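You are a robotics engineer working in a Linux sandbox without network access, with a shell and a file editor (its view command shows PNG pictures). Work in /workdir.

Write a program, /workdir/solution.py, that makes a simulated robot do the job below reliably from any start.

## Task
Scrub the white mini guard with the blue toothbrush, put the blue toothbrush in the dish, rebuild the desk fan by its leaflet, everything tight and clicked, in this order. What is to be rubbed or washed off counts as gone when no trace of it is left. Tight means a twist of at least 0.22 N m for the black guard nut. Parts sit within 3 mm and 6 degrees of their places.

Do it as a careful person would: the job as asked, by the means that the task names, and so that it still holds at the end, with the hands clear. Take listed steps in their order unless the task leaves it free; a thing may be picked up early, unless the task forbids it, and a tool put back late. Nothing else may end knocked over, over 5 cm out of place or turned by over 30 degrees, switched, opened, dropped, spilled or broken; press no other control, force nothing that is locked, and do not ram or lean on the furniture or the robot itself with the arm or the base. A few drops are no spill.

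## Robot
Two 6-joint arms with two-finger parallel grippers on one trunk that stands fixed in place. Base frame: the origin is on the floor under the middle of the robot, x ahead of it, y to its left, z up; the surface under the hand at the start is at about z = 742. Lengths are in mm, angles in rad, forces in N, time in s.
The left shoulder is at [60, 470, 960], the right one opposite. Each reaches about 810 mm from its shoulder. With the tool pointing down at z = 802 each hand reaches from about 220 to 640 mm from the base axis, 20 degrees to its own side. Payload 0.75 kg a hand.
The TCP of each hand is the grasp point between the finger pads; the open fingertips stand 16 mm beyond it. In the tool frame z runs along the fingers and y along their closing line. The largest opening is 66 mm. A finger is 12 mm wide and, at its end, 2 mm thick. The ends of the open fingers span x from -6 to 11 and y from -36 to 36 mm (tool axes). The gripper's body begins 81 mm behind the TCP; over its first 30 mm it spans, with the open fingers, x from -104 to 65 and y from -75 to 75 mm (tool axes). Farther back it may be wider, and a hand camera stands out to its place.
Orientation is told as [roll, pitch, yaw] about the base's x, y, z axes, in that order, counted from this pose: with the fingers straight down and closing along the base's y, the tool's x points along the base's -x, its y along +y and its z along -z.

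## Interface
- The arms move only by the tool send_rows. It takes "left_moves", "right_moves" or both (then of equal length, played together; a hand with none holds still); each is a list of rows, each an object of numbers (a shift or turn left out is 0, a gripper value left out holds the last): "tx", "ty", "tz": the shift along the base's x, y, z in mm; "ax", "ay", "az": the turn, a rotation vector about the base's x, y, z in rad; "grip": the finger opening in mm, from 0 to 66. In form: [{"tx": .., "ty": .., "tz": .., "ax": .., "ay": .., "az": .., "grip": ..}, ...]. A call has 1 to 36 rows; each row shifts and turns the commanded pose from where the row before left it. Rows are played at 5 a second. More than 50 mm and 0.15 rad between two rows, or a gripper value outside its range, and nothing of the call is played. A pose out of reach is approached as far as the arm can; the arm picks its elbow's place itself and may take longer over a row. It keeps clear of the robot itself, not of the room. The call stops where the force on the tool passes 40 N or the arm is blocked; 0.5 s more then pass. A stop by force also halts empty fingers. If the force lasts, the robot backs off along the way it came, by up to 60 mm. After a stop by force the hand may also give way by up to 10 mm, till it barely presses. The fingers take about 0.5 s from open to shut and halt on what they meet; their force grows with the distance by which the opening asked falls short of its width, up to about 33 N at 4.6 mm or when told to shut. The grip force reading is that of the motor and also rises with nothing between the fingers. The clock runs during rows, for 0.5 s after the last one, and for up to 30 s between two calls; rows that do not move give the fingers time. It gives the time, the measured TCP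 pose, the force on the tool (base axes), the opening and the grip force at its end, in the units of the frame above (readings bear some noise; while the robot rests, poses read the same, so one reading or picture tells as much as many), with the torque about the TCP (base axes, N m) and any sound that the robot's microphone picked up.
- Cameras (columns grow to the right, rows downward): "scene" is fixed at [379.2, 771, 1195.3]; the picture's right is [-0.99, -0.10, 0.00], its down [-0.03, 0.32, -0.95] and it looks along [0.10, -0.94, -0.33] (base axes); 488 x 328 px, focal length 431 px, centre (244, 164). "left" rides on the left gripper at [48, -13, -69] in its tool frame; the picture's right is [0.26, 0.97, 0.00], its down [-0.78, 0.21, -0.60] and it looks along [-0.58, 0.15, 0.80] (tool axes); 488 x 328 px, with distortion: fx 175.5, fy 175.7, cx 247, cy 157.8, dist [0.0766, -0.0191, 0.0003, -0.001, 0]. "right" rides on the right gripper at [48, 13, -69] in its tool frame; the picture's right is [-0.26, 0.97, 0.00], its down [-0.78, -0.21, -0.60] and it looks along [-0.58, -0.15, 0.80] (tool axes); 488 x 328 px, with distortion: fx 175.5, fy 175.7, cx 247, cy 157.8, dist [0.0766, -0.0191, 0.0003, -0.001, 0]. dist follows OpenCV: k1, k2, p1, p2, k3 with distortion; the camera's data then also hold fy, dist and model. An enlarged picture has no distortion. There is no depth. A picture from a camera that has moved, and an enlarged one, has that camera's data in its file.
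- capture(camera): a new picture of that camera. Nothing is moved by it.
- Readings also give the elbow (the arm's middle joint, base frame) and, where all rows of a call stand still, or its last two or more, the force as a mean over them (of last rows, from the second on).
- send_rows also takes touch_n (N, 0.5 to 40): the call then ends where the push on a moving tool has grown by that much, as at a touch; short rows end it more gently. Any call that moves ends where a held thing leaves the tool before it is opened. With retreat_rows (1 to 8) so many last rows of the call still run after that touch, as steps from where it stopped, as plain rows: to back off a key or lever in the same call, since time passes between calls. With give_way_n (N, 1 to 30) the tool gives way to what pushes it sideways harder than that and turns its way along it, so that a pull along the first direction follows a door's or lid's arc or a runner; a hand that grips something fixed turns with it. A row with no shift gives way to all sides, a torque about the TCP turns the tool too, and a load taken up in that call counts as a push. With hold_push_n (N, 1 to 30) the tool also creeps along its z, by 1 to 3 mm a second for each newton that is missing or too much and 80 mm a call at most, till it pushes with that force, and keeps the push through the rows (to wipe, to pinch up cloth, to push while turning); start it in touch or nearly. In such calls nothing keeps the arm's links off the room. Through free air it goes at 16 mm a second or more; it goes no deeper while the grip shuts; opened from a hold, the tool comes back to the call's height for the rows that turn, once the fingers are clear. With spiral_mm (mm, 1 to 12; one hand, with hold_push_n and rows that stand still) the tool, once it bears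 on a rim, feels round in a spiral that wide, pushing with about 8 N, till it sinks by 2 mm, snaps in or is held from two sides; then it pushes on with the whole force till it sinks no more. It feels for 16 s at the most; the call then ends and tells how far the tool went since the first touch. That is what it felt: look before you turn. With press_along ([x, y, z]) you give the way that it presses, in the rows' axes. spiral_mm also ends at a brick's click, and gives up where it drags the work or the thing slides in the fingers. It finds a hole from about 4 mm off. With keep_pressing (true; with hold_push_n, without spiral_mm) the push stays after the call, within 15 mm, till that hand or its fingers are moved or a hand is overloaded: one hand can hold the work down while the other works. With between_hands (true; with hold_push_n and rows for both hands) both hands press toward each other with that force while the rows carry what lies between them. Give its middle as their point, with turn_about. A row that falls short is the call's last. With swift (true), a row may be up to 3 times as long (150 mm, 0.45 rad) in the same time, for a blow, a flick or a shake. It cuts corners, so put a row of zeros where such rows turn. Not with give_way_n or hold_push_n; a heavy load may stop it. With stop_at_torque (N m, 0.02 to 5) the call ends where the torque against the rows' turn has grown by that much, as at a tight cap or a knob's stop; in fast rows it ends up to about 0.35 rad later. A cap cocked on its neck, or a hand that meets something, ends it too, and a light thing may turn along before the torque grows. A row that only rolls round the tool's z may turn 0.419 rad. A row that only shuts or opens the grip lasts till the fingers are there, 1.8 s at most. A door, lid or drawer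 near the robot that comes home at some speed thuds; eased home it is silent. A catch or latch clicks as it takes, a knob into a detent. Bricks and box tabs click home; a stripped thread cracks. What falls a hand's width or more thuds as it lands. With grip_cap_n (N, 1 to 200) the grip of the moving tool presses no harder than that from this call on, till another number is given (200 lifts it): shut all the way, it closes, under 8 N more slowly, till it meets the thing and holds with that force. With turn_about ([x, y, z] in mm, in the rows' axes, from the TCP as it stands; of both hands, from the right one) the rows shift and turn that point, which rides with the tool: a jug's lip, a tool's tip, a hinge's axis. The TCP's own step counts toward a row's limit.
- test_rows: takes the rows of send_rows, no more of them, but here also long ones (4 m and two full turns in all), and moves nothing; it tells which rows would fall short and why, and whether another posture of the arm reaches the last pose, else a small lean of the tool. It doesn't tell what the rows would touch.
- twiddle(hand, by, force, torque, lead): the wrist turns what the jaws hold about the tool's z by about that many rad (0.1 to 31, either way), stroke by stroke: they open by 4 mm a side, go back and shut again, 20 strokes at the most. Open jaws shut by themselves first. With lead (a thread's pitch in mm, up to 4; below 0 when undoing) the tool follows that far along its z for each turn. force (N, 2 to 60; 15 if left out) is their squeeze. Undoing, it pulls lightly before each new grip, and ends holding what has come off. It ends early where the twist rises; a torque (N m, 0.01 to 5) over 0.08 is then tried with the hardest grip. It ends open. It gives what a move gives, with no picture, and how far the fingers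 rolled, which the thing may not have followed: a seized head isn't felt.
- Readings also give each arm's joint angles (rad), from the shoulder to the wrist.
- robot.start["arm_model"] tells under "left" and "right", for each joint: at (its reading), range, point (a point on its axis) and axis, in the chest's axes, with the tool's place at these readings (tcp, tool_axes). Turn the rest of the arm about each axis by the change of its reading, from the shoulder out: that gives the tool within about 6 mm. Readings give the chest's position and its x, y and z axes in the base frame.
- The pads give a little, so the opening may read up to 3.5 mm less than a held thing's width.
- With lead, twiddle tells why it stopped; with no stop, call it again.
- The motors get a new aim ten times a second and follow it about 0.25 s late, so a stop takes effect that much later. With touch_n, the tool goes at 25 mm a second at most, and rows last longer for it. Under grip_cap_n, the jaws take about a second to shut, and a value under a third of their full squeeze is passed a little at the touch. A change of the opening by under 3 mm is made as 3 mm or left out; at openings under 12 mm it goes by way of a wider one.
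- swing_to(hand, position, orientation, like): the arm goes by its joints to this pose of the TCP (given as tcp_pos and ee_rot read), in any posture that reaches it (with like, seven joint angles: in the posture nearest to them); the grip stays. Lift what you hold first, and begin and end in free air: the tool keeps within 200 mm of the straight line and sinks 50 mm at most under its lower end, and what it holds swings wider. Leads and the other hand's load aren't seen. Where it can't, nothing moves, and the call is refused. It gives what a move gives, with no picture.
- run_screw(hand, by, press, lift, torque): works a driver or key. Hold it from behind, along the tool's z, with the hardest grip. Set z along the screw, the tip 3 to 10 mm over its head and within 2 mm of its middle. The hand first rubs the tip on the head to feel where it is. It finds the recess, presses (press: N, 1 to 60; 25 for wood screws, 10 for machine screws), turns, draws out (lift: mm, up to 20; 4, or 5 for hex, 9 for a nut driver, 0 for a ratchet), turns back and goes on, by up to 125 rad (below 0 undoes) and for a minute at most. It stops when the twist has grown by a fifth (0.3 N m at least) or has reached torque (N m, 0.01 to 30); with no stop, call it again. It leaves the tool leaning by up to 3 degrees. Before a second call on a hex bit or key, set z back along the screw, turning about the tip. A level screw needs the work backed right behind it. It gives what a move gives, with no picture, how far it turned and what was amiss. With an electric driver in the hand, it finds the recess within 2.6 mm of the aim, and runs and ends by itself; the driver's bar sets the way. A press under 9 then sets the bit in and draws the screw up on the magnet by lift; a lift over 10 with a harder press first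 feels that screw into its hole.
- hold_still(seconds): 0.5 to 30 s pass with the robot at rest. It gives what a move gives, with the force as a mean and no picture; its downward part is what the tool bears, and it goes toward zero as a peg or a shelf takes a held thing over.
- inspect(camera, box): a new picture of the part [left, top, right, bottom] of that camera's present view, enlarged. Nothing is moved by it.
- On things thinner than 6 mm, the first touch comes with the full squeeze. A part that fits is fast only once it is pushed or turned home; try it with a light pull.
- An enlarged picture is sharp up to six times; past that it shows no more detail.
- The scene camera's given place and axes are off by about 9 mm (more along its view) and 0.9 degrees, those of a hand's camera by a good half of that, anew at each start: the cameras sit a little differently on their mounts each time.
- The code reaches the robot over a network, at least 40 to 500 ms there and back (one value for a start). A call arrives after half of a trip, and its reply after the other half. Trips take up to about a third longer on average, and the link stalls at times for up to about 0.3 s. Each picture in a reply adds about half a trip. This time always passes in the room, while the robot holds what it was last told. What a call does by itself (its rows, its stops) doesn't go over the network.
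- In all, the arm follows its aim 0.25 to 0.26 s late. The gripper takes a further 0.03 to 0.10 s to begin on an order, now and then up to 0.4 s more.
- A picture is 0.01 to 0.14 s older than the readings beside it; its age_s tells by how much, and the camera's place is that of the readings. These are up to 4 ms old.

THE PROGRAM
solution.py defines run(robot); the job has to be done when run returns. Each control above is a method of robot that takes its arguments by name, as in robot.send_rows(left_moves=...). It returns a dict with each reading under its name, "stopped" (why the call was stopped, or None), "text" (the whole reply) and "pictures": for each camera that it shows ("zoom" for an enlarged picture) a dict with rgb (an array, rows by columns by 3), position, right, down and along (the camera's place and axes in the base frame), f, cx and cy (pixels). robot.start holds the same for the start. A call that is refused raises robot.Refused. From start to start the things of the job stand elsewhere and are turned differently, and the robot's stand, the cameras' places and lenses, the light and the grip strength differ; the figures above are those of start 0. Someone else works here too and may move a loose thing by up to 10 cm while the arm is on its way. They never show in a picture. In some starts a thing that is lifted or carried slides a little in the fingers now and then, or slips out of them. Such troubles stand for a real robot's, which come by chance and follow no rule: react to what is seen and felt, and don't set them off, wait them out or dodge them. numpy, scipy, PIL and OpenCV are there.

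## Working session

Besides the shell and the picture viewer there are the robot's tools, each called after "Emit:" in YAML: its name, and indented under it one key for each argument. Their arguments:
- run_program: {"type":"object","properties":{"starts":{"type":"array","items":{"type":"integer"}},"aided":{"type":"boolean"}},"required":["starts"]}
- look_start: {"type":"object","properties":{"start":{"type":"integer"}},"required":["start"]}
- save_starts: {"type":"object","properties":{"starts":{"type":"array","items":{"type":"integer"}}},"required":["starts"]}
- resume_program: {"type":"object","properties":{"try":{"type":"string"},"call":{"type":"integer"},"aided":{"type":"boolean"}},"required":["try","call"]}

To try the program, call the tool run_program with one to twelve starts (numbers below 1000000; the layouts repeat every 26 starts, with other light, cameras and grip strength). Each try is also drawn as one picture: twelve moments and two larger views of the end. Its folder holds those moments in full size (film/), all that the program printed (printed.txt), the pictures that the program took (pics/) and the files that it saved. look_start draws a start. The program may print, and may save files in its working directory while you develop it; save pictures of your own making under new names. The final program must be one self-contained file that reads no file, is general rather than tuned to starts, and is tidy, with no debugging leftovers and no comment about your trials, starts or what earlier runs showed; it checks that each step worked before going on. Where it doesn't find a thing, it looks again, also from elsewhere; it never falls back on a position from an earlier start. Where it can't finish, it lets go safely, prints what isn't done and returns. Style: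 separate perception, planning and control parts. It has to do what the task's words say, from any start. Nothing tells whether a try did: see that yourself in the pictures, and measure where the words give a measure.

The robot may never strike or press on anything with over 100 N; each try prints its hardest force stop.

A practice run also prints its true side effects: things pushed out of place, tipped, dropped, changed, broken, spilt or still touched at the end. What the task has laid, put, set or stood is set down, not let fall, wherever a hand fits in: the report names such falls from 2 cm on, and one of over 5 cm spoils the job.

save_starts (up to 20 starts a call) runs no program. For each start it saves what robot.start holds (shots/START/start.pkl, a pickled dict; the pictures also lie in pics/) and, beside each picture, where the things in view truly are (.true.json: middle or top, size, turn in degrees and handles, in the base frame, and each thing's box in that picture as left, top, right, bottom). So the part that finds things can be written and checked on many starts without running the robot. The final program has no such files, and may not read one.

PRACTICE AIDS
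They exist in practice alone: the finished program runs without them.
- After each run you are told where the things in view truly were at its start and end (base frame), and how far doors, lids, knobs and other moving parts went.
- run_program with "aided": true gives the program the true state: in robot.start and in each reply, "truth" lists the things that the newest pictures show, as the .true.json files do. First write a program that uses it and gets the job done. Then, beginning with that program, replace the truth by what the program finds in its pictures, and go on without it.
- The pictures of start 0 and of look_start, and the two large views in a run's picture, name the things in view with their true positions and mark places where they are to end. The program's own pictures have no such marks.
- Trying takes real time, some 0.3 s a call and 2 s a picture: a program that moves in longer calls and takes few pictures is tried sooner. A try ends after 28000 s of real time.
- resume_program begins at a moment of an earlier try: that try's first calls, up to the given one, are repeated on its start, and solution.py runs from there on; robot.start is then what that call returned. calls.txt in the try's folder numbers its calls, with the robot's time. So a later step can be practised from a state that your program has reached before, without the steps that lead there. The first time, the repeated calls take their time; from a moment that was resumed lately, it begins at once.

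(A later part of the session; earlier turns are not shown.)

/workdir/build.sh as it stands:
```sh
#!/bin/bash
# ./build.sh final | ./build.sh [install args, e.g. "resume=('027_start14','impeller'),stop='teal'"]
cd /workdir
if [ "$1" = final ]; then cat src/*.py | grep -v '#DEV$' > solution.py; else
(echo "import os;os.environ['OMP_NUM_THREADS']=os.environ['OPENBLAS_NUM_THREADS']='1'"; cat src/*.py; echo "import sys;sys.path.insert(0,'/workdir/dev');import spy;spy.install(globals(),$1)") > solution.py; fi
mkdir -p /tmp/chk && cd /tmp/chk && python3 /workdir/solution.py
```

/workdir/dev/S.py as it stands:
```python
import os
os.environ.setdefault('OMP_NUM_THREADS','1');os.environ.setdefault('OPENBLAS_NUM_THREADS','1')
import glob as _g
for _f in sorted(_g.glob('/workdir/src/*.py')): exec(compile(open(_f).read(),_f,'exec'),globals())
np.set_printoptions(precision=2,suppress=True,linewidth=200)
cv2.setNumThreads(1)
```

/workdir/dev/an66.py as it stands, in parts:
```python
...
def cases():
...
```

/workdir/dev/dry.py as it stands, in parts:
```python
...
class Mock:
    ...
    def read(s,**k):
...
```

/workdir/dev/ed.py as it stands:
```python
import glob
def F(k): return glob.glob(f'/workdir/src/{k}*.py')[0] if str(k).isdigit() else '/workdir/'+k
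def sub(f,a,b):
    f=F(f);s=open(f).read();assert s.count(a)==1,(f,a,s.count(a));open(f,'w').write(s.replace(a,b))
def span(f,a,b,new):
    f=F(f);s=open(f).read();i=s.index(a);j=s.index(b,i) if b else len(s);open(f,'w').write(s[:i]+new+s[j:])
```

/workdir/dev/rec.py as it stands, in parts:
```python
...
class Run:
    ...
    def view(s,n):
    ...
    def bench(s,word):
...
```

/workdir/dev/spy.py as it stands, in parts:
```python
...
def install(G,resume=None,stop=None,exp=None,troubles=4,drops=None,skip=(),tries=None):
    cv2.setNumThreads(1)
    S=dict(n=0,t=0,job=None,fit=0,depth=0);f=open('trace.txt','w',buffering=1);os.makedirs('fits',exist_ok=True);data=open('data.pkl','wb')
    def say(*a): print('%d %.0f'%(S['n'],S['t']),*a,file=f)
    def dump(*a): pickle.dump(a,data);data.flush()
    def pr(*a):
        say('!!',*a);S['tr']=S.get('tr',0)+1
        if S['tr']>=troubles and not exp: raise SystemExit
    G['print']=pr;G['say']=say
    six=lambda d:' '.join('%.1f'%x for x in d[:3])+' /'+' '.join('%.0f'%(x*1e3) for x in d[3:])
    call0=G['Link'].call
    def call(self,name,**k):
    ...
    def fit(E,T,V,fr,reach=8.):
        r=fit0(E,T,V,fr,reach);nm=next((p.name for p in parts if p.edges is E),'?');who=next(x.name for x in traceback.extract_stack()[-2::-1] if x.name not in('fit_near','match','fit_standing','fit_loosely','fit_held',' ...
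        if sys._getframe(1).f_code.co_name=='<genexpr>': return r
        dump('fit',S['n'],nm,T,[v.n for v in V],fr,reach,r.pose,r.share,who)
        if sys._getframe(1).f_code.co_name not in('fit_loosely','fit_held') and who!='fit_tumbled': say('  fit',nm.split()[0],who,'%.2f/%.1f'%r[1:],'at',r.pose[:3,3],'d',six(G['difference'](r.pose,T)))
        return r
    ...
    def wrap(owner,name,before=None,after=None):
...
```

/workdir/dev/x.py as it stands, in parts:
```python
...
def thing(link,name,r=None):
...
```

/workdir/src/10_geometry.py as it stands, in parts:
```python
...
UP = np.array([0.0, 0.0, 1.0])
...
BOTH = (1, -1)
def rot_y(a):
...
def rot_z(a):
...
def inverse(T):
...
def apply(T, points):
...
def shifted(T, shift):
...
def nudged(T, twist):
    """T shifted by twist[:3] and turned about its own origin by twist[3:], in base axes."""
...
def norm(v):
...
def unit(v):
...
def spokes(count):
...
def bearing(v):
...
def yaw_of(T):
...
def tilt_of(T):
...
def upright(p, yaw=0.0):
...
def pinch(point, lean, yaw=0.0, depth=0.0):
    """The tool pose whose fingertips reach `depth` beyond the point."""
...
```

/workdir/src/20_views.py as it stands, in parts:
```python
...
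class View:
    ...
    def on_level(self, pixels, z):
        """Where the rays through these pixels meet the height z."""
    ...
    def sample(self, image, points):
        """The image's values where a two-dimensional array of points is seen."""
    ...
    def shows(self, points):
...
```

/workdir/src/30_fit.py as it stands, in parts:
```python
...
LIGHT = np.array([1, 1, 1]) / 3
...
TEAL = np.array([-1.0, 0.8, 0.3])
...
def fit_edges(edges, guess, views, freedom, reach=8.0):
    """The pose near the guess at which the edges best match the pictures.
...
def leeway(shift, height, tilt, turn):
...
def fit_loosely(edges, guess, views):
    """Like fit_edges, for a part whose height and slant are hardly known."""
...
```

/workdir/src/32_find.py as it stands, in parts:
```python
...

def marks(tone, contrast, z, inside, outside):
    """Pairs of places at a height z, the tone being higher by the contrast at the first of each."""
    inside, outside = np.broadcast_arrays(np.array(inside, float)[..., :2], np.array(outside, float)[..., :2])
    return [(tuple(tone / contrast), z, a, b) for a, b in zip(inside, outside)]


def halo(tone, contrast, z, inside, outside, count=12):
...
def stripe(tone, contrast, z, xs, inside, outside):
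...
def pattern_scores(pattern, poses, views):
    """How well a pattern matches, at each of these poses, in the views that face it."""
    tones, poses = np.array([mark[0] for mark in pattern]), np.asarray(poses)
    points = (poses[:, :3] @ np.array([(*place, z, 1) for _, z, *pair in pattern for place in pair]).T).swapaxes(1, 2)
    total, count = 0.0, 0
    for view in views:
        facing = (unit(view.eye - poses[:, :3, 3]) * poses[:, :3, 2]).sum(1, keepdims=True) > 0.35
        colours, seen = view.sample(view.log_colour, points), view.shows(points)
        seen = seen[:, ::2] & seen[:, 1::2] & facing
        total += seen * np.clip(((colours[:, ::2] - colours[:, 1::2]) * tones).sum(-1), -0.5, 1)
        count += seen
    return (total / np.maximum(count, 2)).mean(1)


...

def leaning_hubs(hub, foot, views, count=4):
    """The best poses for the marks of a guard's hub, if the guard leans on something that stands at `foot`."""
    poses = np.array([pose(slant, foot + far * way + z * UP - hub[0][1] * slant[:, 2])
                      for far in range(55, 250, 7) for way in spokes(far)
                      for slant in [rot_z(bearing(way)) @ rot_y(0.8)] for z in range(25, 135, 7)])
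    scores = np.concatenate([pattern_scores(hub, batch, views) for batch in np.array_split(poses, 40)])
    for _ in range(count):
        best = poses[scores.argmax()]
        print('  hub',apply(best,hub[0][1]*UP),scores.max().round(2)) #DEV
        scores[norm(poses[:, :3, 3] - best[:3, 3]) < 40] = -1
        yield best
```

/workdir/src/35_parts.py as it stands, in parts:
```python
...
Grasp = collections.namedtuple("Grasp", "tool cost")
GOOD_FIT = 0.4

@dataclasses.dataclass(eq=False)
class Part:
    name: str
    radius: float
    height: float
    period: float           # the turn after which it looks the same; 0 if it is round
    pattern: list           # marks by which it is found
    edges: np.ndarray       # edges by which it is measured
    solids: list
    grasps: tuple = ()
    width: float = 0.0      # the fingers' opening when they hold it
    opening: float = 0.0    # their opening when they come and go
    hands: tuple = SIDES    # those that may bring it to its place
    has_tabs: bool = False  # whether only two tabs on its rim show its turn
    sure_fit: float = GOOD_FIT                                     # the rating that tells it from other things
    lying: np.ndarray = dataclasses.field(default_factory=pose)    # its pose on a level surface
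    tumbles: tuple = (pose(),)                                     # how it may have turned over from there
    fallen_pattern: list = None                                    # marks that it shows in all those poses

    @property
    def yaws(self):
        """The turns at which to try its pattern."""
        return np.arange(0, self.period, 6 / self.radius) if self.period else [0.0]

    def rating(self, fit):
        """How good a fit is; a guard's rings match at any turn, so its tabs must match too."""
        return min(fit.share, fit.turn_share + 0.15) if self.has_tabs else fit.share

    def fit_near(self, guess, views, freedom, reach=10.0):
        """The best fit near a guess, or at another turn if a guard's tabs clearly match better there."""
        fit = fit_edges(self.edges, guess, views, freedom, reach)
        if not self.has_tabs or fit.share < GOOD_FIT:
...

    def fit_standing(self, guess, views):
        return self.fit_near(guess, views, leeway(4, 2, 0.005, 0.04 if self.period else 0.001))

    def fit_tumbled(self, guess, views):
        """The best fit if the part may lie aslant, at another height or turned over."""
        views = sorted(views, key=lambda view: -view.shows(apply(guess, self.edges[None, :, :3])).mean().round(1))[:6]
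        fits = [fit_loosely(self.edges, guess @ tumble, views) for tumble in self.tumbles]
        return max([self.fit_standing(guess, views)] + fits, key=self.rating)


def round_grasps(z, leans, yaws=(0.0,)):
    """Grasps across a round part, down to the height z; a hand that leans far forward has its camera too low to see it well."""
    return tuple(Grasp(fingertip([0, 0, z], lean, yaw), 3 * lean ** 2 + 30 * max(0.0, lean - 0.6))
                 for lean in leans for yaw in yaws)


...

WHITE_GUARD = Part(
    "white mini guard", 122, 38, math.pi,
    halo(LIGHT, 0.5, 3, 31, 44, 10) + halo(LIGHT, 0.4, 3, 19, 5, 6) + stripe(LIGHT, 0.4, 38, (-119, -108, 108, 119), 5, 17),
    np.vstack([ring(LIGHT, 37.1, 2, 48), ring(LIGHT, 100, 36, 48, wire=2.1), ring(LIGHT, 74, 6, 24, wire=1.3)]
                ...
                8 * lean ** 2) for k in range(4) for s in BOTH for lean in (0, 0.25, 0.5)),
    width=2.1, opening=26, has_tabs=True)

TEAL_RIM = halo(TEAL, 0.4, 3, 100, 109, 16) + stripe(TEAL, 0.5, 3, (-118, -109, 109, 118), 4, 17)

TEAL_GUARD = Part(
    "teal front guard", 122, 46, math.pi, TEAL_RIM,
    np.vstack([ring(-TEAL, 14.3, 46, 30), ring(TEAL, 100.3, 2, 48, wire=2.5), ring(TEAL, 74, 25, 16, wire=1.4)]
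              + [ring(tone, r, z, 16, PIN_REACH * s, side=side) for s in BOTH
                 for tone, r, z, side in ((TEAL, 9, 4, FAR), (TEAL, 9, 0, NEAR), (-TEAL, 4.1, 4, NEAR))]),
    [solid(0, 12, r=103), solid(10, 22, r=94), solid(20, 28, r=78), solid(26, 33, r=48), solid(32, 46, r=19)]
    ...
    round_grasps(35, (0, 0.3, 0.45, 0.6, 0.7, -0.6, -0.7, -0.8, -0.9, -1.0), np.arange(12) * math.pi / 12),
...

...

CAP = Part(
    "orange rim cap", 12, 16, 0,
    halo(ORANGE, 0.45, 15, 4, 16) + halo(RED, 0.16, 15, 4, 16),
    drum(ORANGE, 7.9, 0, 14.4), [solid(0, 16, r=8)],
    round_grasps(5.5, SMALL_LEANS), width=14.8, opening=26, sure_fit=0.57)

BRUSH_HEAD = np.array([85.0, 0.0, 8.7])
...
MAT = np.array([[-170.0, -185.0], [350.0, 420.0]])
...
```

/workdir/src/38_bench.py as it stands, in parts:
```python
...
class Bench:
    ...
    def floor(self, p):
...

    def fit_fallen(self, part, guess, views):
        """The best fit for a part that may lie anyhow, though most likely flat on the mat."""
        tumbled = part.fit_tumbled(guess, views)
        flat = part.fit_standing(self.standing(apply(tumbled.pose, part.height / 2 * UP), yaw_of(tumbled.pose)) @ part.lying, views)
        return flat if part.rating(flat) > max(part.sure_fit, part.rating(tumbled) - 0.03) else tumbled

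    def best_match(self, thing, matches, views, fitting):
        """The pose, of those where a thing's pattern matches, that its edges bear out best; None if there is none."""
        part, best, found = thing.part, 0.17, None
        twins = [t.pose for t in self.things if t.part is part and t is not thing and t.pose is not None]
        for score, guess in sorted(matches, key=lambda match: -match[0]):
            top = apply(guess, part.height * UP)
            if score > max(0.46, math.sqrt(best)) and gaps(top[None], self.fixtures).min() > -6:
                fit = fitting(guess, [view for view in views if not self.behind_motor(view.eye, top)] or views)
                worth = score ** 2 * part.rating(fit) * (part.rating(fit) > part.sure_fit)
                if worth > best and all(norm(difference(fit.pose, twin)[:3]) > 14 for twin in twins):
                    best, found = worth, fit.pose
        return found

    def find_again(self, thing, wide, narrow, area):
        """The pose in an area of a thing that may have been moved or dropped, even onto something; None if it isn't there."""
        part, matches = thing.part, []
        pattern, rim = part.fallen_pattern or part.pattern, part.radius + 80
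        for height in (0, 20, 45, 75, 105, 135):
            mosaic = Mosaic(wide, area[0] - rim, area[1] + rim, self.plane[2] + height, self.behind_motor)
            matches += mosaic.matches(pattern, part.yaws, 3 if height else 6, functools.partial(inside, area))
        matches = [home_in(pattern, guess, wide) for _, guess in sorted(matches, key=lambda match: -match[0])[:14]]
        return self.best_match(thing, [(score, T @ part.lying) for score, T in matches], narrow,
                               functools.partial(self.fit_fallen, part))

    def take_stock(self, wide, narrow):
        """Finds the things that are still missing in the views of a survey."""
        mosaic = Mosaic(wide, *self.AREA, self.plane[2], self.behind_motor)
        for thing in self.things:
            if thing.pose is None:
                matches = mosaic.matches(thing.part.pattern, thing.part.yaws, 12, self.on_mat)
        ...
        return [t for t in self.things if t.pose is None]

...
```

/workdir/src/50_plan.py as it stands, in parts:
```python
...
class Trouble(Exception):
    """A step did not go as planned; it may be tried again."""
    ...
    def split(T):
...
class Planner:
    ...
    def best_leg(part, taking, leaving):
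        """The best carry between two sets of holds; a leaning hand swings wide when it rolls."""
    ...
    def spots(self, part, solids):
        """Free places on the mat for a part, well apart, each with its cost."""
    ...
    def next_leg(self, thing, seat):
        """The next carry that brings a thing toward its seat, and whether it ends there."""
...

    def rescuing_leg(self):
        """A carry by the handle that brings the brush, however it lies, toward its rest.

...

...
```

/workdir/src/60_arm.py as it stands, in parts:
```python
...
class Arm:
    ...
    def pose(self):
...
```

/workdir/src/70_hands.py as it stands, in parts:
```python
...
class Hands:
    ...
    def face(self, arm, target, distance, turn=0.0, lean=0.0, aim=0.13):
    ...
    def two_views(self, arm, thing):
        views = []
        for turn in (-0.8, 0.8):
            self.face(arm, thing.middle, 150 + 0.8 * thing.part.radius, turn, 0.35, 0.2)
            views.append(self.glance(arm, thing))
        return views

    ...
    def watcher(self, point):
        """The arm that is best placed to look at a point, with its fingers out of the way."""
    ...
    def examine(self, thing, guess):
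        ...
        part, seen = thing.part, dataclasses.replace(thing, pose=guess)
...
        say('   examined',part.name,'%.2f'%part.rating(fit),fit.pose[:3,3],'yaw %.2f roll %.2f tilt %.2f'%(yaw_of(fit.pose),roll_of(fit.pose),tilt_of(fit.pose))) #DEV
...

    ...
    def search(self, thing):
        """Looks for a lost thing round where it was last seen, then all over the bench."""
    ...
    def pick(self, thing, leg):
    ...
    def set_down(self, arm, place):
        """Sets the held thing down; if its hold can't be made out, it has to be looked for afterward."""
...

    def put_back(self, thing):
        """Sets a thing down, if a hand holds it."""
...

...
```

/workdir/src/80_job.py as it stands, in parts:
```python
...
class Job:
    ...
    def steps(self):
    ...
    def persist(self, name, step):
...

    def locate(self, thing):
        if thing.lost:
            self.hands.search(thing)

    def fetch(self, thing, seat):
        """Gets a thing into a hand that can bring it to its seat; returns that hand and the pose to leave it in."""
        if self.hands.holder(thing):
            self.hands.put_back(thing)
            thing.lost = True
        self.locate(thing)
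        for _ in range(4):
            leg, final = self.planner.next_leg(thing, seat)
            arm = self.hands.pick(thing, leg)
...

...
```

View /workdir/v/a.png

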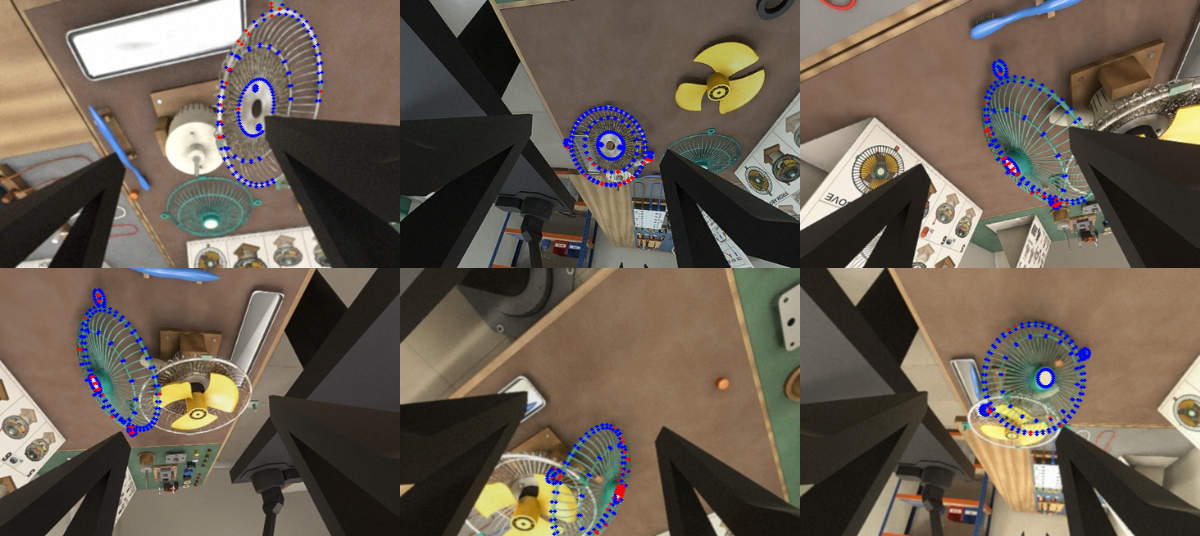

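```bash
cd /workdir/dev && cat > /tmp/e.py <<'E'
from ed import *
span(32,"def leaning_hubs(",None,'''def leaning_hubs(hub, foot, views, count=4):
    """The best poses for the marks of a guard's hub, if the guard leans on something that stands at `foot`."""
    poses = np.array([pose(slant, foot + far * way + z * UP - hub[0].z * slant[:, 2])
                      for far in range(55, 250, 7) for way in spokes(far)
                      for slant in [rot_z(bearing(way)) @ rot_y(0.8)] for z in range(25, 150, 7)])
    scores = np.concatenate([pattern_scores(hub, batch, views) for batch in np.array_split(poses, 40)])
    for _ in range(count):
        best = poses[scores.argmax()]
        scores[norm(poses[:, :3, 3] - best[:3, 3]) < 40] = -1
        yield best


def slant_about_hub(hub, rim, guess, views):
    """The pose at which the marks of a guard's rim match as well as those of its hub."""
    pivot, random = pose(p=hub[0].z * UP), np.random.default_rng(0)
    for stage, spread in enumerate([(5, 0.1), (3, 0.1), (3, 0.3), (3, 0.3), (3, 0.3), (2, 0.1), (2, 0.05), (1, 0.02)]):
        poses = [guess] + [nudged(guess @ pivot, twist) @ inverse(pivot) for twist in random.normal(size=(500, 6)) * np.repeat(spread, 3)]
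        guess = poses[pattern_scores(hub if stage < 2 else hub + rim, poses, views).argmax()]
    return guess


''')
sub(32,'''def marks(tone, contrast, z, inside, outside):''','''Mark = collections.namedtuple("Mark", "tone z inside outside")


def marks(tone, contrast, z, inside, outside):''')
sub(32,"return [(tuple(tone / contrast), z, a, b) for","return [Mark(tuple(tone / contrast), z, a, b) for")
sub(35,"    has_tabs: bool = False  # whether only two tabs on its rim show its turn\n","")
span(35,"    def rating(self, fit):","    def fit_standing",'''    def rating(self, fit):
        return fit.share

    def fit_near(self, guess, views, freedom, reach=10.0):
        return fit_edges(self.edges, guess, views, freedom, reach)

''')
sub(35,'''def round_grasps(''','''@dataclasses.dataclass(eq=False)
class Guard(Part):
    """A wire guard. Its rings match at any turn, so that only its two tabs tell how it is turned."""

    hub: list = None
    rim: list = None

    def rating(self, fit):
        return min(fit.share, fit.turn_share + 0.15)

    def best_turn(self, T, views, limit):
        return max((fit_edges(self.edges, T @ pose(rot_z(turn)), views, leeway(1, 0.5, 0.005, 0.03), 5)
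                    for turn in np.arange(0.05 - limit, limit, 0.1)), key=lambda fit: fit.turn_share)

    def fit_near(self, guess, views, freedom, reach=10.0):
        """The best fit near a guess, or at another turn if the tabs clearly match better there."""
        fit = super().fit_near(guess, views, freedom, reach)
        turned = self.best_turn(fit.pose, views, 0.5) if fit.share > GOOD_FIT else fit
        return turned if turned.turn_share > fit.turn_share + 0.26 / len(views) else fit

    def leaning_fits(self, foot, views):
        """Fits for the guard if it leans on something that stands at `foot`."""
        for guess in leaning_hubs(self.hub, foot, views):
            shown = {view: view.shows(apply(guess, self.edges[None, :, :3])).mean() for view in views
                     if unit(view.eye - guess[:3, 3]) @ guess[:3, 2] > 0.35}
            if len(best := sorted((view for view in shown if shown[view] > 0.3), key=shown.get)[-6:]) > 1:
                fit = fit_edges(self.edges, slant_about_hub(self.hub, self.rim, guess, best), best, leeway(3, 3, 0.05, 0.001))
                yield self.best_turn(fit.pose, best, math.pi / 2)


def round_grasps(''')
sub(35,'''WHITE_GUARD = Part(
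    "white mini guard", 122, 38, math.pi,
    halo(LIGHT, 0.5, 3, 31, 44, 10) + halo(LIGHT, 0.4, 3, 19, 5, 6) + stripe(''','''WHITE_HUB = halo(LIGHT, 0.5, 3, 31, 44, 10) + halo(LIGHT, 0.4, 3, 19, 5, 6)

WHITE_GUARD = Guard(
    "white mini guard", 122, 38, math.pi,
    WHITE_HUB + stripe(''')
sub(35,"opening=26, has_tabs=True)","opening=26, hub=WHITE_HUB, rim=halo(LIGHT, 0.3, 36, 100, 107, 24))")
sub(35,"TEAL_GUARD = Part(","TEAL_GUARD = Guard(")
sub(35,"    width=36, opening=58, has_tabs=True, fallen_pattern=TEAL_RIM + halo(TEAL, 0.7, 45, 17, 6, 20))",
"""    width=36, opening=58, fallen_pattern=TEAL_RIM + halo(TEAL, 0.7, 45, 17, 6, 20),
    hub=halo(TEAL, 0.7, 45, 17, 6), rim=halo(TEAL, 0.42, 2, 100, 107, 24))""")
span(38,"        return self.best_match(thing, [(score, T @ part.lying)","    def take_stock",'''        matches = [(score, T @ part.lying) for score, T in matches]
        if isinstance(part, Guard):
            matches += [(fit.share, fit.pose) for fit in part.leaning_fits(self.motor.pose[:3, 3], narrow)]
        return self.best_match(thing, matches, narrow, functools.partial(self.fit_fallen, part))

''')
sub(70,'''        views = []
        for turn in (-0.8, 0.8):
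            self.face(arm, thing.middle, 150 + 0.8 * thing.part.radius, turn, 0.35, 0.2)
''','''        """Close views from two sides; a leaning guard shows its face only from above."""
        views, leaning = [], isinstance(thing.part, Guard) and tilt_of(thing.pose) > 0.4
        for turn in (-0.8, 0.8):
            self.face(arm, thing.middle, 150 + 0.8 * thing.part.radius, turn, 0.0 if leaning else 0.35, 0.2)
''')
E
python3 - < /tmp/e.py; cat > an68.py <<'E'
from an66 import *
for run,b,th,wide,nar in cases():
    t=time.time();c=np.mean([v.on_level([[244,164]],742)[0] for v in nar],0)
    T=b.find_again(th,wide,nar,c[:2]+np.array([[-140],[140]]) if len(nar)<9 else b.motor.pose[:2,3]+MAT+[[-60],[60]])
    if T is None: print(run,None);continue
    th.pose=T;R=Run(run);P=Planner(b,{'left':R.K[-1],'right':R.K[1]});seat=b.motor.pose@pose(p=[0,0,94.5+38*(th is b.teal)])
    try:l,fin=P.next_leg(th,seat);s='%s %.0f %s lean %.2f'%(l.side,l.cost,fin,math.acos(-(l.start@l.grasp.tool)[2,2]))
    except Trouble as e:s=e
    print(run,len(nar),apply(T,[0,0,23]),'%.2f'%tilt_of(T),s,'%.0fs'%(time.time()-t))
E
python3 an68.py
```

```text
060_start130 5 [423.1 -93.  810.7] 0.70 right 0 True lean 0.98 30s
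060_start130 28 [423.  -92.8 810.4] 0.70 right 0 True lean 0.39 82s
060_start133 5 [595.3 -63.2 835.7] 0.90 right 7 True lean 0.90 23s
060_start133 28 [595.5 -64.  836.4] 0.90 right 7 True lean 0.90 66s
056_start121 5 [507.6  58.8 838. ] 0.98 left 2 True lean 1.08 24s
056_start121 28 [508.   58.6 837.2] 0.98 left 2 True lean 0.93 66s
```

```bash
cd /workdir && cat > /tmp/e.py <<'E'
from ed import *
sub('dev/spy.py',"    cv2.setNumThreads(1)\n","    cv2.setNumThreads(1)\n    if isinstance(resume,list): resume=next((r for r in resume if r[0].split('start')[-1]==os.getcwd().split('start')[-1]),None)\n")
sub('dev/spy.py',"and who!='fit_tumbled'","and who not in('fit_tumbled','fit_fallen','leaning_fits')")
E
(cd dev; python3 - < /tmp/e.py); cat > dev/e3.py <<'E'
name,step=job.steps()[0]
(job.bench.white if 'white' in name else job.bench.teal).lost=True
job.TRIES=3
job.persist(name,step)
E
./build.sh "resume=[('060_start130','mount the white'),('060_start133','mount the teal'),('056_start121','mount the teal')],exp='e3.py'"
```

```text
(no output)
```

Emit:
resume_program:
  try: "060_start130"
  call: 221

```text
start 130: the program ran to its end; ended at 435 s after 77 calls; force stops 0; side effects: sf cap1 is still touched; picture: runs/063_start130/film.png
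truly, at the start (base frame, mm): blue toothbrush middle [476.0, -334.0, 759.0], turned -175.0 degrees; white mini guard middle [397.0, 80.0, 769.0], turned -89.0 degrees; dish top [325.0, -221.0, 746.0], turned -90.0 degrees; teal front guard middle [675.0, -211.0, 765.0], turned -180.0 degrees; black guard nut middle [682.0, 174.0, 749.0], turned -88.0 degrees; yellow impeller middle [648.0, 53.0, 762.0], turned 84.0 degrees; orange rim cap middle [534.0, -99.0, 750.0], turned -162.0 degrees; orange rim cap middle [442.0, -86.0, 750.0], turned -86.0 degrees; yellow shaft cap middle [368.0, 251.0, 753.0], turned 90.0 degrees; brass thumb nut middle [315.0, 250.0, 749.0], turned 90.0 degrees; brass thumb nut middle [315.0, 302.0, 749.0], turned 90.0 degrees; white thermal fuse middle [368.0, 306.0, 754.0], turned -90.0 degrees; front motor shield middle [450.0, 281.0, 756.0], turned -90.0 degrees; brass thumb nut middle [315.0, 354.0, 749.0], turned 90.0 degrees; rotor middle [565.0, 271.0, 820.0], turned 90.0 degrees; black capacitor middle [377.0, 368.0, 757.0], turned -90.0 degrees
truly, at the end (base frame, mm): blue toothbrush middle [476.0, -334.0, 759.0], turned -175.0 degrees; white mini guard middle [445.0, -195.0, 864.0], turned -91.0 degrees; dish top [325.0, -221.0, 746.0], turned -90.0 degrees; teal front guard middle [675.0, -211.0, 765.0], turned -180.0 degrees; black guard nut middle [682.0, 174.0, 749.0], turned -88.0 degrees; yellow impeller middle [648.0, 53.0, 762.0], turned 84.0 degrees; orange rim cap middle [583.0, -362.0, 750.0], turned 165.0 degrees; blue bearing cover middle [380.0, 454.0, 754.0], turned 90.0 degrees; black capacitor middle [377.0, 368.0, 757.0], turned -90.0 degrees; brass thumb nut middle [315.0, 354.0, 749.0], turned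 90.0 degrees; brush rest middle [447.0, -336.0, 752.0], turned -85.0 degrees; brass thumb nut middle [315.0, 302.0, 749.0], turned 90.0 degrees; white thermal fuse middle [368.0, 306.0, 754.0], turned -90.0 degrees; dish middle [325.0, -221.0, 748.0], turned -90.0 degrees; rear motor frame middle [490.0, 466.0, 796.0], turned -90.0 degrees; brass thumb nut middle [315.0, 250.0, 749.0], turned 90.0 degrees
```

Emit:
resume_program:
  try: "060_start133"
  call: 595

```text
start 133: the program ran to its end; ended at 1298 s after 248 calls; force stops 0; side effects: none; picture: runs/064_start133/film.png
truly, at the start (base frame, mm): blue toothbrush middle [512.0, -199.0, 759.0], turned -180.0 degrees; white mini guard middle [416.0, 224.0, 769.0], turned -7.0 degrees; dish top [325.0, -71.0, 746.0], turned -90.0 degrees; teal front guard middle [675.0, -61.0, 765.0], turned -180.0 degrees; black guard nut middle [604.0, 319.0, 749.0], turned 92.0 degrees; yellow impeller middle [687.0, 193.0, 762.0], turned 110.0 degrees; orange rim cap middle [490.0, 57.0, 750.0], turned 98.0 degrees; orange rim cap middle [438.0, -129.0, 750.0], turned 83.0 degrees; dish middle [325.0, -71.0, 748.0], turned -90.0 degrees; brush rest middle [483.0, -199.0, 752.0], turned -90.0 degrees; brass thumb nut middle [315.0, 400.0, 749.0], turned 90.0 degrees; yellow shaft cap middle [368.0, 401.0, 753.0], turned 90.0 degrees; brass thumb nut middle [315.0, 452.0, 749.0], turned 90.0 degrees; white thermal fuse middle [368.0, 456.0, 754.0], turned -90.0 degrees
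truly, at the end (base frame, mm): blue toothbrush middle [512.0, -199.0, 759.0], turned -180.0 degrees; white mini guard middle [444.0, -45.0, 864.0], turned -90.0 degrees; dish top [325.0, -71.0, 746.0], turned -90.0 degrees; teal front guard middle [445.0, -46.0, 898.0], turned -90.0 degrees; black guard nut middle [445.0, -46.0, 846.0], turned -26.0 degrees; yellow impeller middle [448.0, -43.0, 877.0], turned 83.0 degrees; orange rim cap middle [584.0, 210.0, 750.0], turned 116.0 degrees; orange rim cap middle [311.0, 111.0, 750.0], turned 77.0 degrees; brass thumb nut middle [315.0, 452.0, 749.0], turned 90.0 degrees; white thermal fuse middle [368.0, 456.0, 754.0], turned -90.0 degrees; brass thumb nut middle [315.0, 400.0, 749.0], turned 90.0 degrees; brass thumb nut middle [315.0, 504.0, 749.0], turned 90.0 degrees; yellow shaft cap middle [368.0, 401.0, 753.0], turned 90.0 degrees; black capacitor middle [377.0, 518.0, 757.0], turned -90.0 degrees; brass thumb nut middle [315.0, 556.0, 749.0], turned 90.0 degrees; front motor shield middle [450.0, 431.0, 756.0], turned -90.0 degrees
```

```bash
cd /workdir; for r in runs/063* runs/064*; do grep -v "settle\|cal " $r/trace.txt | cut -c1-130 | head -24; done
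```

```text
207 310 ===== mount the white guard cpu 0
207 310 search
238 378    examined white mini guard 0.55 [ 426.5 -107.7  792.8] yaw 0.03 roll -0.68 tilt 0.70
238 378 pick white mini guard right cost 0 lean 0.40 [ 426.5 -107.7  792.8] -> [ 447.7 -196.5  838.2]
243 387   fit white pick 0.93/0.7 at [ 426.2 -106.9  792.9] d -0.3 0.8 0.1 /1 1 -1
246 390   fit white take 0.89/0.7 at [ 426.4 -106.9  793. ] d 0.2 -0.0 0.1 /0 -0 2
252 398   took 2.1
253 399 fit_on
258 406   held white 0.89 at [ 446.3 -201.6  863.5] d -1.2 -2.9 -5.3 /-55 45 -26
270 421   descend True -0.3 0.3 0.5 /5 -2 4 [-3.2, -1.4, 5.2]
271 421   held white 0.80 at [ 447.2 -195.8  841.5] d 0.2 0.1 2.3 /25 -2 -12
271 421   relax release [ 421.4 -291.5  872.3] [-3.2, -1.4, 5.2] 0.09
281 435   fit white measure 0.84/0.9 at [ 447.8 -195.9  840. ] d 0.6 -0.1 -1.5 /-24 9 -1
572 910 ===== mount the teal guard cpu 1
572 910 search
670 1038 !! Trying to mount the teal guard: the teal front guard can't be found.
670 1038 recover
672 1070 search
774 1232    examined teal front guard 0.66 [578.3 -58.  820.6] yaw -1.46 roll -0.81 tilt 0.90
774 1232 pick teal front guard right cost 7 lean 0.90 [578.3 -58.  820.6] -> [445.4 -44.7 875.4]
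780 1248   fit teal pick 0.83/0.6 at [578.2 -57.8 821.3] d -0.1 0.2 0.7 /-2 0 -3
784 1252   fit teal take 0.85/0.7 at [578.3 -58.  821.7] d 0.1 -0.2 0.3 /-0 1 1
793 1263   took 35.9
794 1264 fit_on
799 1273   held teal 0.86 at [447.  -47.5 904.1] d 0.7 -0.5 -0.3 /-4 3 -17
806 1281   descend True -0.0 0.1 0.3 /-4 -1 -4 [-2.3, -1.8, 2.2]
807 1281   held teal 0.87 at [445.6 -44.7 875.5] d 0.2 0.1 -0.1 /0 1 1
807 1281   relax release [451.  -55.3 923.2] [-2.3, -1.8, 2.2] 0.08
817 1297   fit teal measure 0.87/0.9 at [445.8 -44.7 874.9] d 0.2 -0.0 -0.6 /-3 -1 7
```

```bash
cd /workdir; sed -n '/===== clear the small/,/===== mount the white/p' runs/060_start130/trace.txt | grep -v "settle\|recover\|search\|set_down\|motor meas" | cut -c1-120; cd dev; cat > an69.py <<'E'
from rec import *
R=Run('064_start133');b=Run('060_start133').bench('mount the teal');ns=list(R.raw);P=TEAL_GUARD
for sel in(ns[:10],ns[10:66],ns[66:76],ns[76:132]):
    nar=[v for v in map(R.view,sel) if v.lens.dist is None]
    T=[f for f in R.fits if f[9]=='take'][0][7]
    print(len(nar),'true %.2f'%pattern_scores(P.hub,[T],nar)[0],sorted(round(float(unit(v.eye-T[:3,3])@T[:3,2]),2) for v in nar if v.shows(apply(T,[[[0,0,46]]])).all())[-5:],[(int(norm(apply(G,45*UP)-apply(T,45*UP))),'%.2f'%pattern_scores(P.hub,[G],nar)[0]) for G in leaning_hubs(P.hub,b.motor.pose[:3,3],nar)],['%.2f'%f.share for f in P.leaning_fits(b.motor.pose[:3,3],nar)])
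E
python3 an69.py
```

```text
76 82 ===== clear the small parts from round the motor cpu 17
76 82 pick orange rim cap right cost 10 lean 0.00 [445.  -86.6 744.6] -> [313.6 -57.5 744.4]
81 107   fit orange pick 1.00/1.0 at [444.5 -87.2 744.4] d -0.5 -0.5 -0.2 /1 -1 -0
84 110   fit orange take 1.00/1.0 at [444.6 -87.1 744.3] d 0.1 0.0 -0.2 /0 -0 -0
87 114   took 15.0
90 120 ** send_rows TEST DROP: the held thing left the tool None
90 120 !! Trying to clear the small parts from round the motor: the right hand was stopped: TEST DROP: the held thing le
120 162    examined orange rim cap 1.00 [344.3 -63.6 743.4] yaw 0.00 roll -0.00 tilt 0.00
120 162 pick orange rim cap right cost 12 lean 0.30 [537.1 -99.  744.7] -> [ 633.6 -361.5  744.7]
124 170   fit orange pick 0.00/1.0 at [537.3 -99.4 744.7] d 0.3 -0.4 0.0 /0 -0 -0
124 170 !! Trying to clear the small parts from round the motor: the orange rim cap is not where it was.
155 207    examined orange rim cap 1.00 [465.1 -93.3 744.6] yaw -0.00 roll 0.00 tilt 0.00
155 207 pick orange rim cap right cost 12 lean 0.00 [465.1 -93.3 744.6] -> [ 585.6 -361.5  744.6]
159 214   fit orange pick 1.00/1.0 at [465.1 -93.4 744.4] d -0.0 -0.1 -0.2 /0 -1 -0
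164 219   fit orange take 1.00/1.0 at [465.1 -93.2 744.3] d 0.0 0.2 -0.1 /0 -0 -0
172 228   took 14.7
178 238   held orange 1.00 at [ 584.8 -360.7  768.7] d -0.1 0.7 -0.5 /8 2 -2
185 246   relax release [ 589.5 -362.   769.5] [-3.7, -1.3, 1.5] -0.01
204 280 ===== mount the white guard cpu 30
5 true 0.48 [0.09, 0.11, 0.37, 0.44] [(117, '0.40'), (90, '0.39'), (180, '0.37'), (123, '0.36')] ['0.18', '0.28', '0.20', '0.15']
28 true 0.52 [0.3, 0.35, 0.35, 0.4, 0.49] [(359, '0.48'), (29, '0.43'), (190, '0.40'), (238, '0.39')] ['0.08', '0.24', '0.08', '0.11']
5 true 0.47 [0.1, 0.1, 0.37, 0.45] [(127, '0.41'), (125, '0.40'), (70, '0.40'), (180, '0.39')] ['0.22', '0.17', '0.22', '0.19']
28 true 0.49 [0.3, 0.35, 0.36, 0.39, 0.49] [(1, '0.43'), (190, '0.43'), (238, '0.42'), (359, '0.40')] ['0.71', '0.13', '0.10', '0.09']
```

```bash
cd /workdir/dev && cat > /tmp/e.py <<'E'
from ed import *
sub(35,"hub=halo(TEAL, 0.7, 45, 17, 6),","hub=halo(TEAL, 0.7, 45, 17, 6, 8) + halo(LIGHT, 0.7, 45, 6, 17, 8),")
sub(32,"def leaning_hubs(hub, foot, views, count=4):","def leaning_hubs(hub, foot, views, count=8):")
sub(32,"keepdims=True) > 0.35","keepdims=True) > 0.28")
sub(35,"@ guess[:3, 2] > 0.35}","@ guess[:3, 2] > 0.28}")
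E
python3 - < /tmp/e.py; python3 an69.py | cut -c1-250
```

```text
5 true 0.56 [0.09, 0.11, 0.37, 0.44] [(5, '0.46'), (92, '0.29'), (122, '0.28'), (49, '0.22'), (114, '0.21'), (170, '0.21'), (84, '0.21'), (67, '0.19')] ['0.62', '0.24', '0.18', '0.27', '0.09', '0.18', '0.18', '0.21']
28 true 0.59 [0.3, 0.35, 0.35, 0.4, 0.49] [(5, '0.51'), (359, '0.31'), (207, '0.25'), (119, '0.24'), (191, '0.23'), (51, '0.21'), (45, '0.21'), (170, '0.21')] ['0.67', '0.06', '0.15', '0.18', '0.13', '0.23', '0.18', '0.15']
5 true 0.57 [0.1, 0.1, 0.37, 0.45] [(5, '0.47'), (119, '0.27'), (92, '0.26'), (43, '0.22'), (151, '0.22'), (114, '0.22'), (87, '0.22'), (116, '0.21')] ['0.70', '0.13', '0.26', '0.28', '0.20', '0.19', '0.15', '0.24']
28 true 0.56 [0.3, 0.35, 0.36, 0.39, 0.49] [(1, '0.50'), (359, '0.29'), (207, '0.25'), (119, '0.25'), (48, '0.25'), (191, '0.24'), (64, '0.22'), (109, '0.21')] ['0.66', '0.09', '0.14', '0.17', '0.18', '0.20', '0.18', '0.11']
```

```bash
cd /workdir/dev && cat > /tmp/e.py <<'E'
from ed import *
sub(32,"views, count=8):","views, count=5):")
span(35,"    def fit_tumbled(self, guess, views):","@dataclasses.dataclass(eq=False)\nclass Guard",'''    def fit_tumbled(self, guess, views, floor):
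        """The best fit if the part may lie aslant, at another height or turned over, though most likely flat on the floor."""
        views = sorted(views, key=lambda view: -view.shows(apply(guess, self.edges[None, :, :3])).mean().round(1))[:6]
        fits = [fit_loosely(self.edges, guess @ tumble, views) for tumble in self.tumbles]
        best = max([self.fit_standing(guess, views)] + fits, key=self.rating)
        x, y, _ = apply(best.pose, self.height / 2 * UP)
        flat = self.fit_standing(upright([x, y, floor], yaw_of(best.pose)) @ self.lying, views)
        return flat if self.rating(flat) > max(self.sure_fit, self.rating(best) - 0.03) else best


CAP_MIDDLE = 8 * UP


def tipped_cap(yaw, tilt):
    return pose(rot_z(yaw) @ rot_y(tilt), CAP_MIDDLE) @ pose(p=-CAP_MIDDLE)


class Cap(Part):
    """A rim cap. Its outline is the same either way up, so that only the hole in its bottom tells its ends apart."""

    def fit_tumbled(self, guess, views, floor):
        fit = super().fit_tumbled(upright(apply(guess, CAP_MIDDLE) - CAP_MIDDLE), views, floor)
        axis = fit.pose[:3, 2] * (1 if sum(self.right_way_round(fit.pose, view) for view in views) >= 0 else -1)
        tilt = math.acos(np.clip(axis[2], -1, 1))
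        aslant = wrap(tilt, math.pi / 2)
        tipped = tipped_cap(bearing(axis), tilt - aslant * (abs(aslant) < 0.3))
        return fit._replace(pose=shifted(tipped, apply(fit.pose, 0.9 * CAP_MIDDLE) + 0.8 * axis - CAP_MIDDLE))

    @staticmethod
    def right_way_round(T, view):
        """Positive if the end that the view shows looks as it should at this pose, else negative."""
        facing = unit(view.eye - apply(T, CAP_MIDDLE)) @ T[:3, 2]
        rings = apply(T, [r * spokes(12) + 15 * (facing > 0) * UP for r in (5.5, 1.5)])
        edge, middle = np.percentile(view.sample(view.log_colour, rings) @ LIGHT, 30, axis=1)
        say('    end %.2f %.2f'%(facing,edge-middle)) if view.lens.focal[0]>400 else 0 #DEV
        return facing * np.clip(0.15 - (edge - middle), -0.15, 0.15) * view.shows(rings).all()


''')
sub(35,"CAP = Part(","CAP = Cap(")
sub(35,"width=14.8, opening=26, sure_fit=0.57)\n",'''width=14.8, opening=26, sure_fit=0.57,
    tumbles=(pose(), *(tipped_cap(k * math.pi / 12, math.pi / 2) for k in range(12))))
FALLEN_CAP = dataclasses.replace(CAP, grasps=[Grasp(pinch(CAP_MIDDLE, s * lean, 0, 3), 0) for lean in np.arange(0.57, 2.6, 0.1) for s in BOTH])
''')
span(38,"    def fit_fallen(","    def best_match(","")
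sub(38,"functools.partial(self.fit_fallen, part))","functools.partial(part.fit_tumbled, floor=self.floor(area.mean(0))))")
sub(70,"fit = self.bench.fit_fallen(part, guess, self.two_views(self.watcher(seen.middle), seen))","fit = part.fit_tumbled(guess, self.two_views(self.watcher(seen.middle), seen), self.bench.floor(seen.middle))")
sub(70,'''    def put_back(self, thing):''','''    def carry(self, thing, leg):
        self.set_down(self.pick(thing, leg), leg.end)

    def put_back(self, thing):''')
sub(50,'''    def rescuing_leg(self):''','''    def righting_leg(self, cap):
        """A carry that stands a fallen cap up, or else lays it on its side so that the next one can."""
        solids, options = self.bench.solids(cap), []

        def holds(T):
            return self.holds(FALLEN_CAP, T, solids, 2 if abs(T[2, 2]) < 0.8 else 24)

        taking = holds(cap.pose)
        for spot, cost in self.spots(CAP, solids)[:10]:
            standing = holds(spot)
            options.append((cost, self.best_leg(FALLEN_CAP, taking, standing)))
            for lying in (holds(spot @ tipped_cap(bearing(way), math.pi / 2)) for way in spokes(12)):
                onward = 2 * self.FERRY_COST + self.best_leg(FALLEN_CAP, lying, standing).cost
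                options.append((cost + onward, self.best_leg(FALLEN_CAP, taking, lying)))
        extra, leg = min(options, key=lambda option: option[0] + option[1].cost)
        if extra + leg.cost == math.inf:
            raise Trouble("no hand can get at the fallen rim cap")
        return leg

    def rescuing_leg(self):''')
span(80,"    def locate(self, thing):","    def fetch(",'''    def locate(self, thing):
        """Finds a thing if it is lost; a rim cap that has fallen over is stood up again."""
        for _ in range(6):
            if thing.lost:
                self.hands.search(thing)
            if thing.part is not CAP or tilt_of(thing.pose) < 0.7:
                return
            self.hands.carry(thing, self.planner.righting_leg(thing))
            thing.lost = True
        raise Trouble("the rim cap does not come to stand upright")

''')
import re
f=F(80);s=open(f).read();s=re.sub(r"self.hands.set_down\(self.hands.pick\((\w+), leg\), leg.end\)",r"self.hands.carry(\1, leg)",s);open(f,'w').write(s)
E
python3 - < /tmp/e.py; cat > an70.py <<'E'
from rec import *
import glob,S,time
S.say=lambda *a:print(*a,end='')
for run in ['060_start132','060_start131','062_start173','060_start138']:
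    R=Run(run);b=R.bench('clear the small')
    for l in [l for l in open(f'/workdir/runs/{run}/trace.txt') if 'examined orange' in l]:
        n=int(l.split()[0]);V=[R.view(m) for m in [m for m in R.raw if m<=n][-2:]];f=[f for f in R.fits if f[1]==n][0];t=time.time()
        a=CAP.fit_tumbled(f[3],V,b.floor(f[3][:3,3]));s=''
        if tilt_of(a.pose)>.7:
            b.caps[0].pose=a.pose;b.caps[1].pose=None
            try:g=Planner(b,{'left':R.K[-1],'right':R.K[1]}).righting_leg(b.caps[0]);s='%s %.0f tilt %.2f'%(g.side,g.cost,tilt_of(g.end))
            except Trouble as e:s=e
        print(' ',run[9:],n,'%.2f t%.2f az %.2f z %.1f'%(a.share,tilt_of(a.pose),bearing(a.pose[:3,2]),apply(a.pose,8*UP)[2]-b.floor(a.pose[:3,3])),s,'%.0fs'%(time.time()-t))
E
python3 an70.py
```

```text
    end 0.78 -0.04    end 0.71 -0.04  132 118 1.00 t0.00 az 1.88 z 7.9  2s
    end 0.19 0.01    end -0.61 0.43  132 186 0.86 t1.57 az 1.59 z 7.1 no hand can get at the fallen rim cap 3s
    end 0.19 -0.16    end -0.44 -0.01  132 878 0.98 t1.57 az -1.10 z 7.4 right 1 tilt 1.57 3s
    end 0.88 -0.18    end 0.93 -0.13  131 122 1.00 t0.00 az 1.04 z 6.1  2s
    end 0.83 -0.03    end 0.83 -0.07  131 172 1.00 t0.00 az 2.74 z 7.8  2s
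    end 0.89 -0.15    end 0.89 -0.06  173 1192 1.00 t0.00 az 2.51 z 8.5  2s
    end 0.83 -0.17    end 0.84 -0.04  173 1243 1.00 t0.00 az 0.43 z 8.6  2s
    end 0.89 -0.08    end 0.78 -0.06  138 119 0.92 t0.00 az -0.66 z 8.1  2s
    end 0.89 -0.07    end 0.89 -0.12  138 172 1.00 t0.00 az -0.30 z 7.7  2s
    end 0.89 -0.07    end 0.78 -0.09  138 249 1.00 t0.00 az 2.51 z 7.6  2s
```

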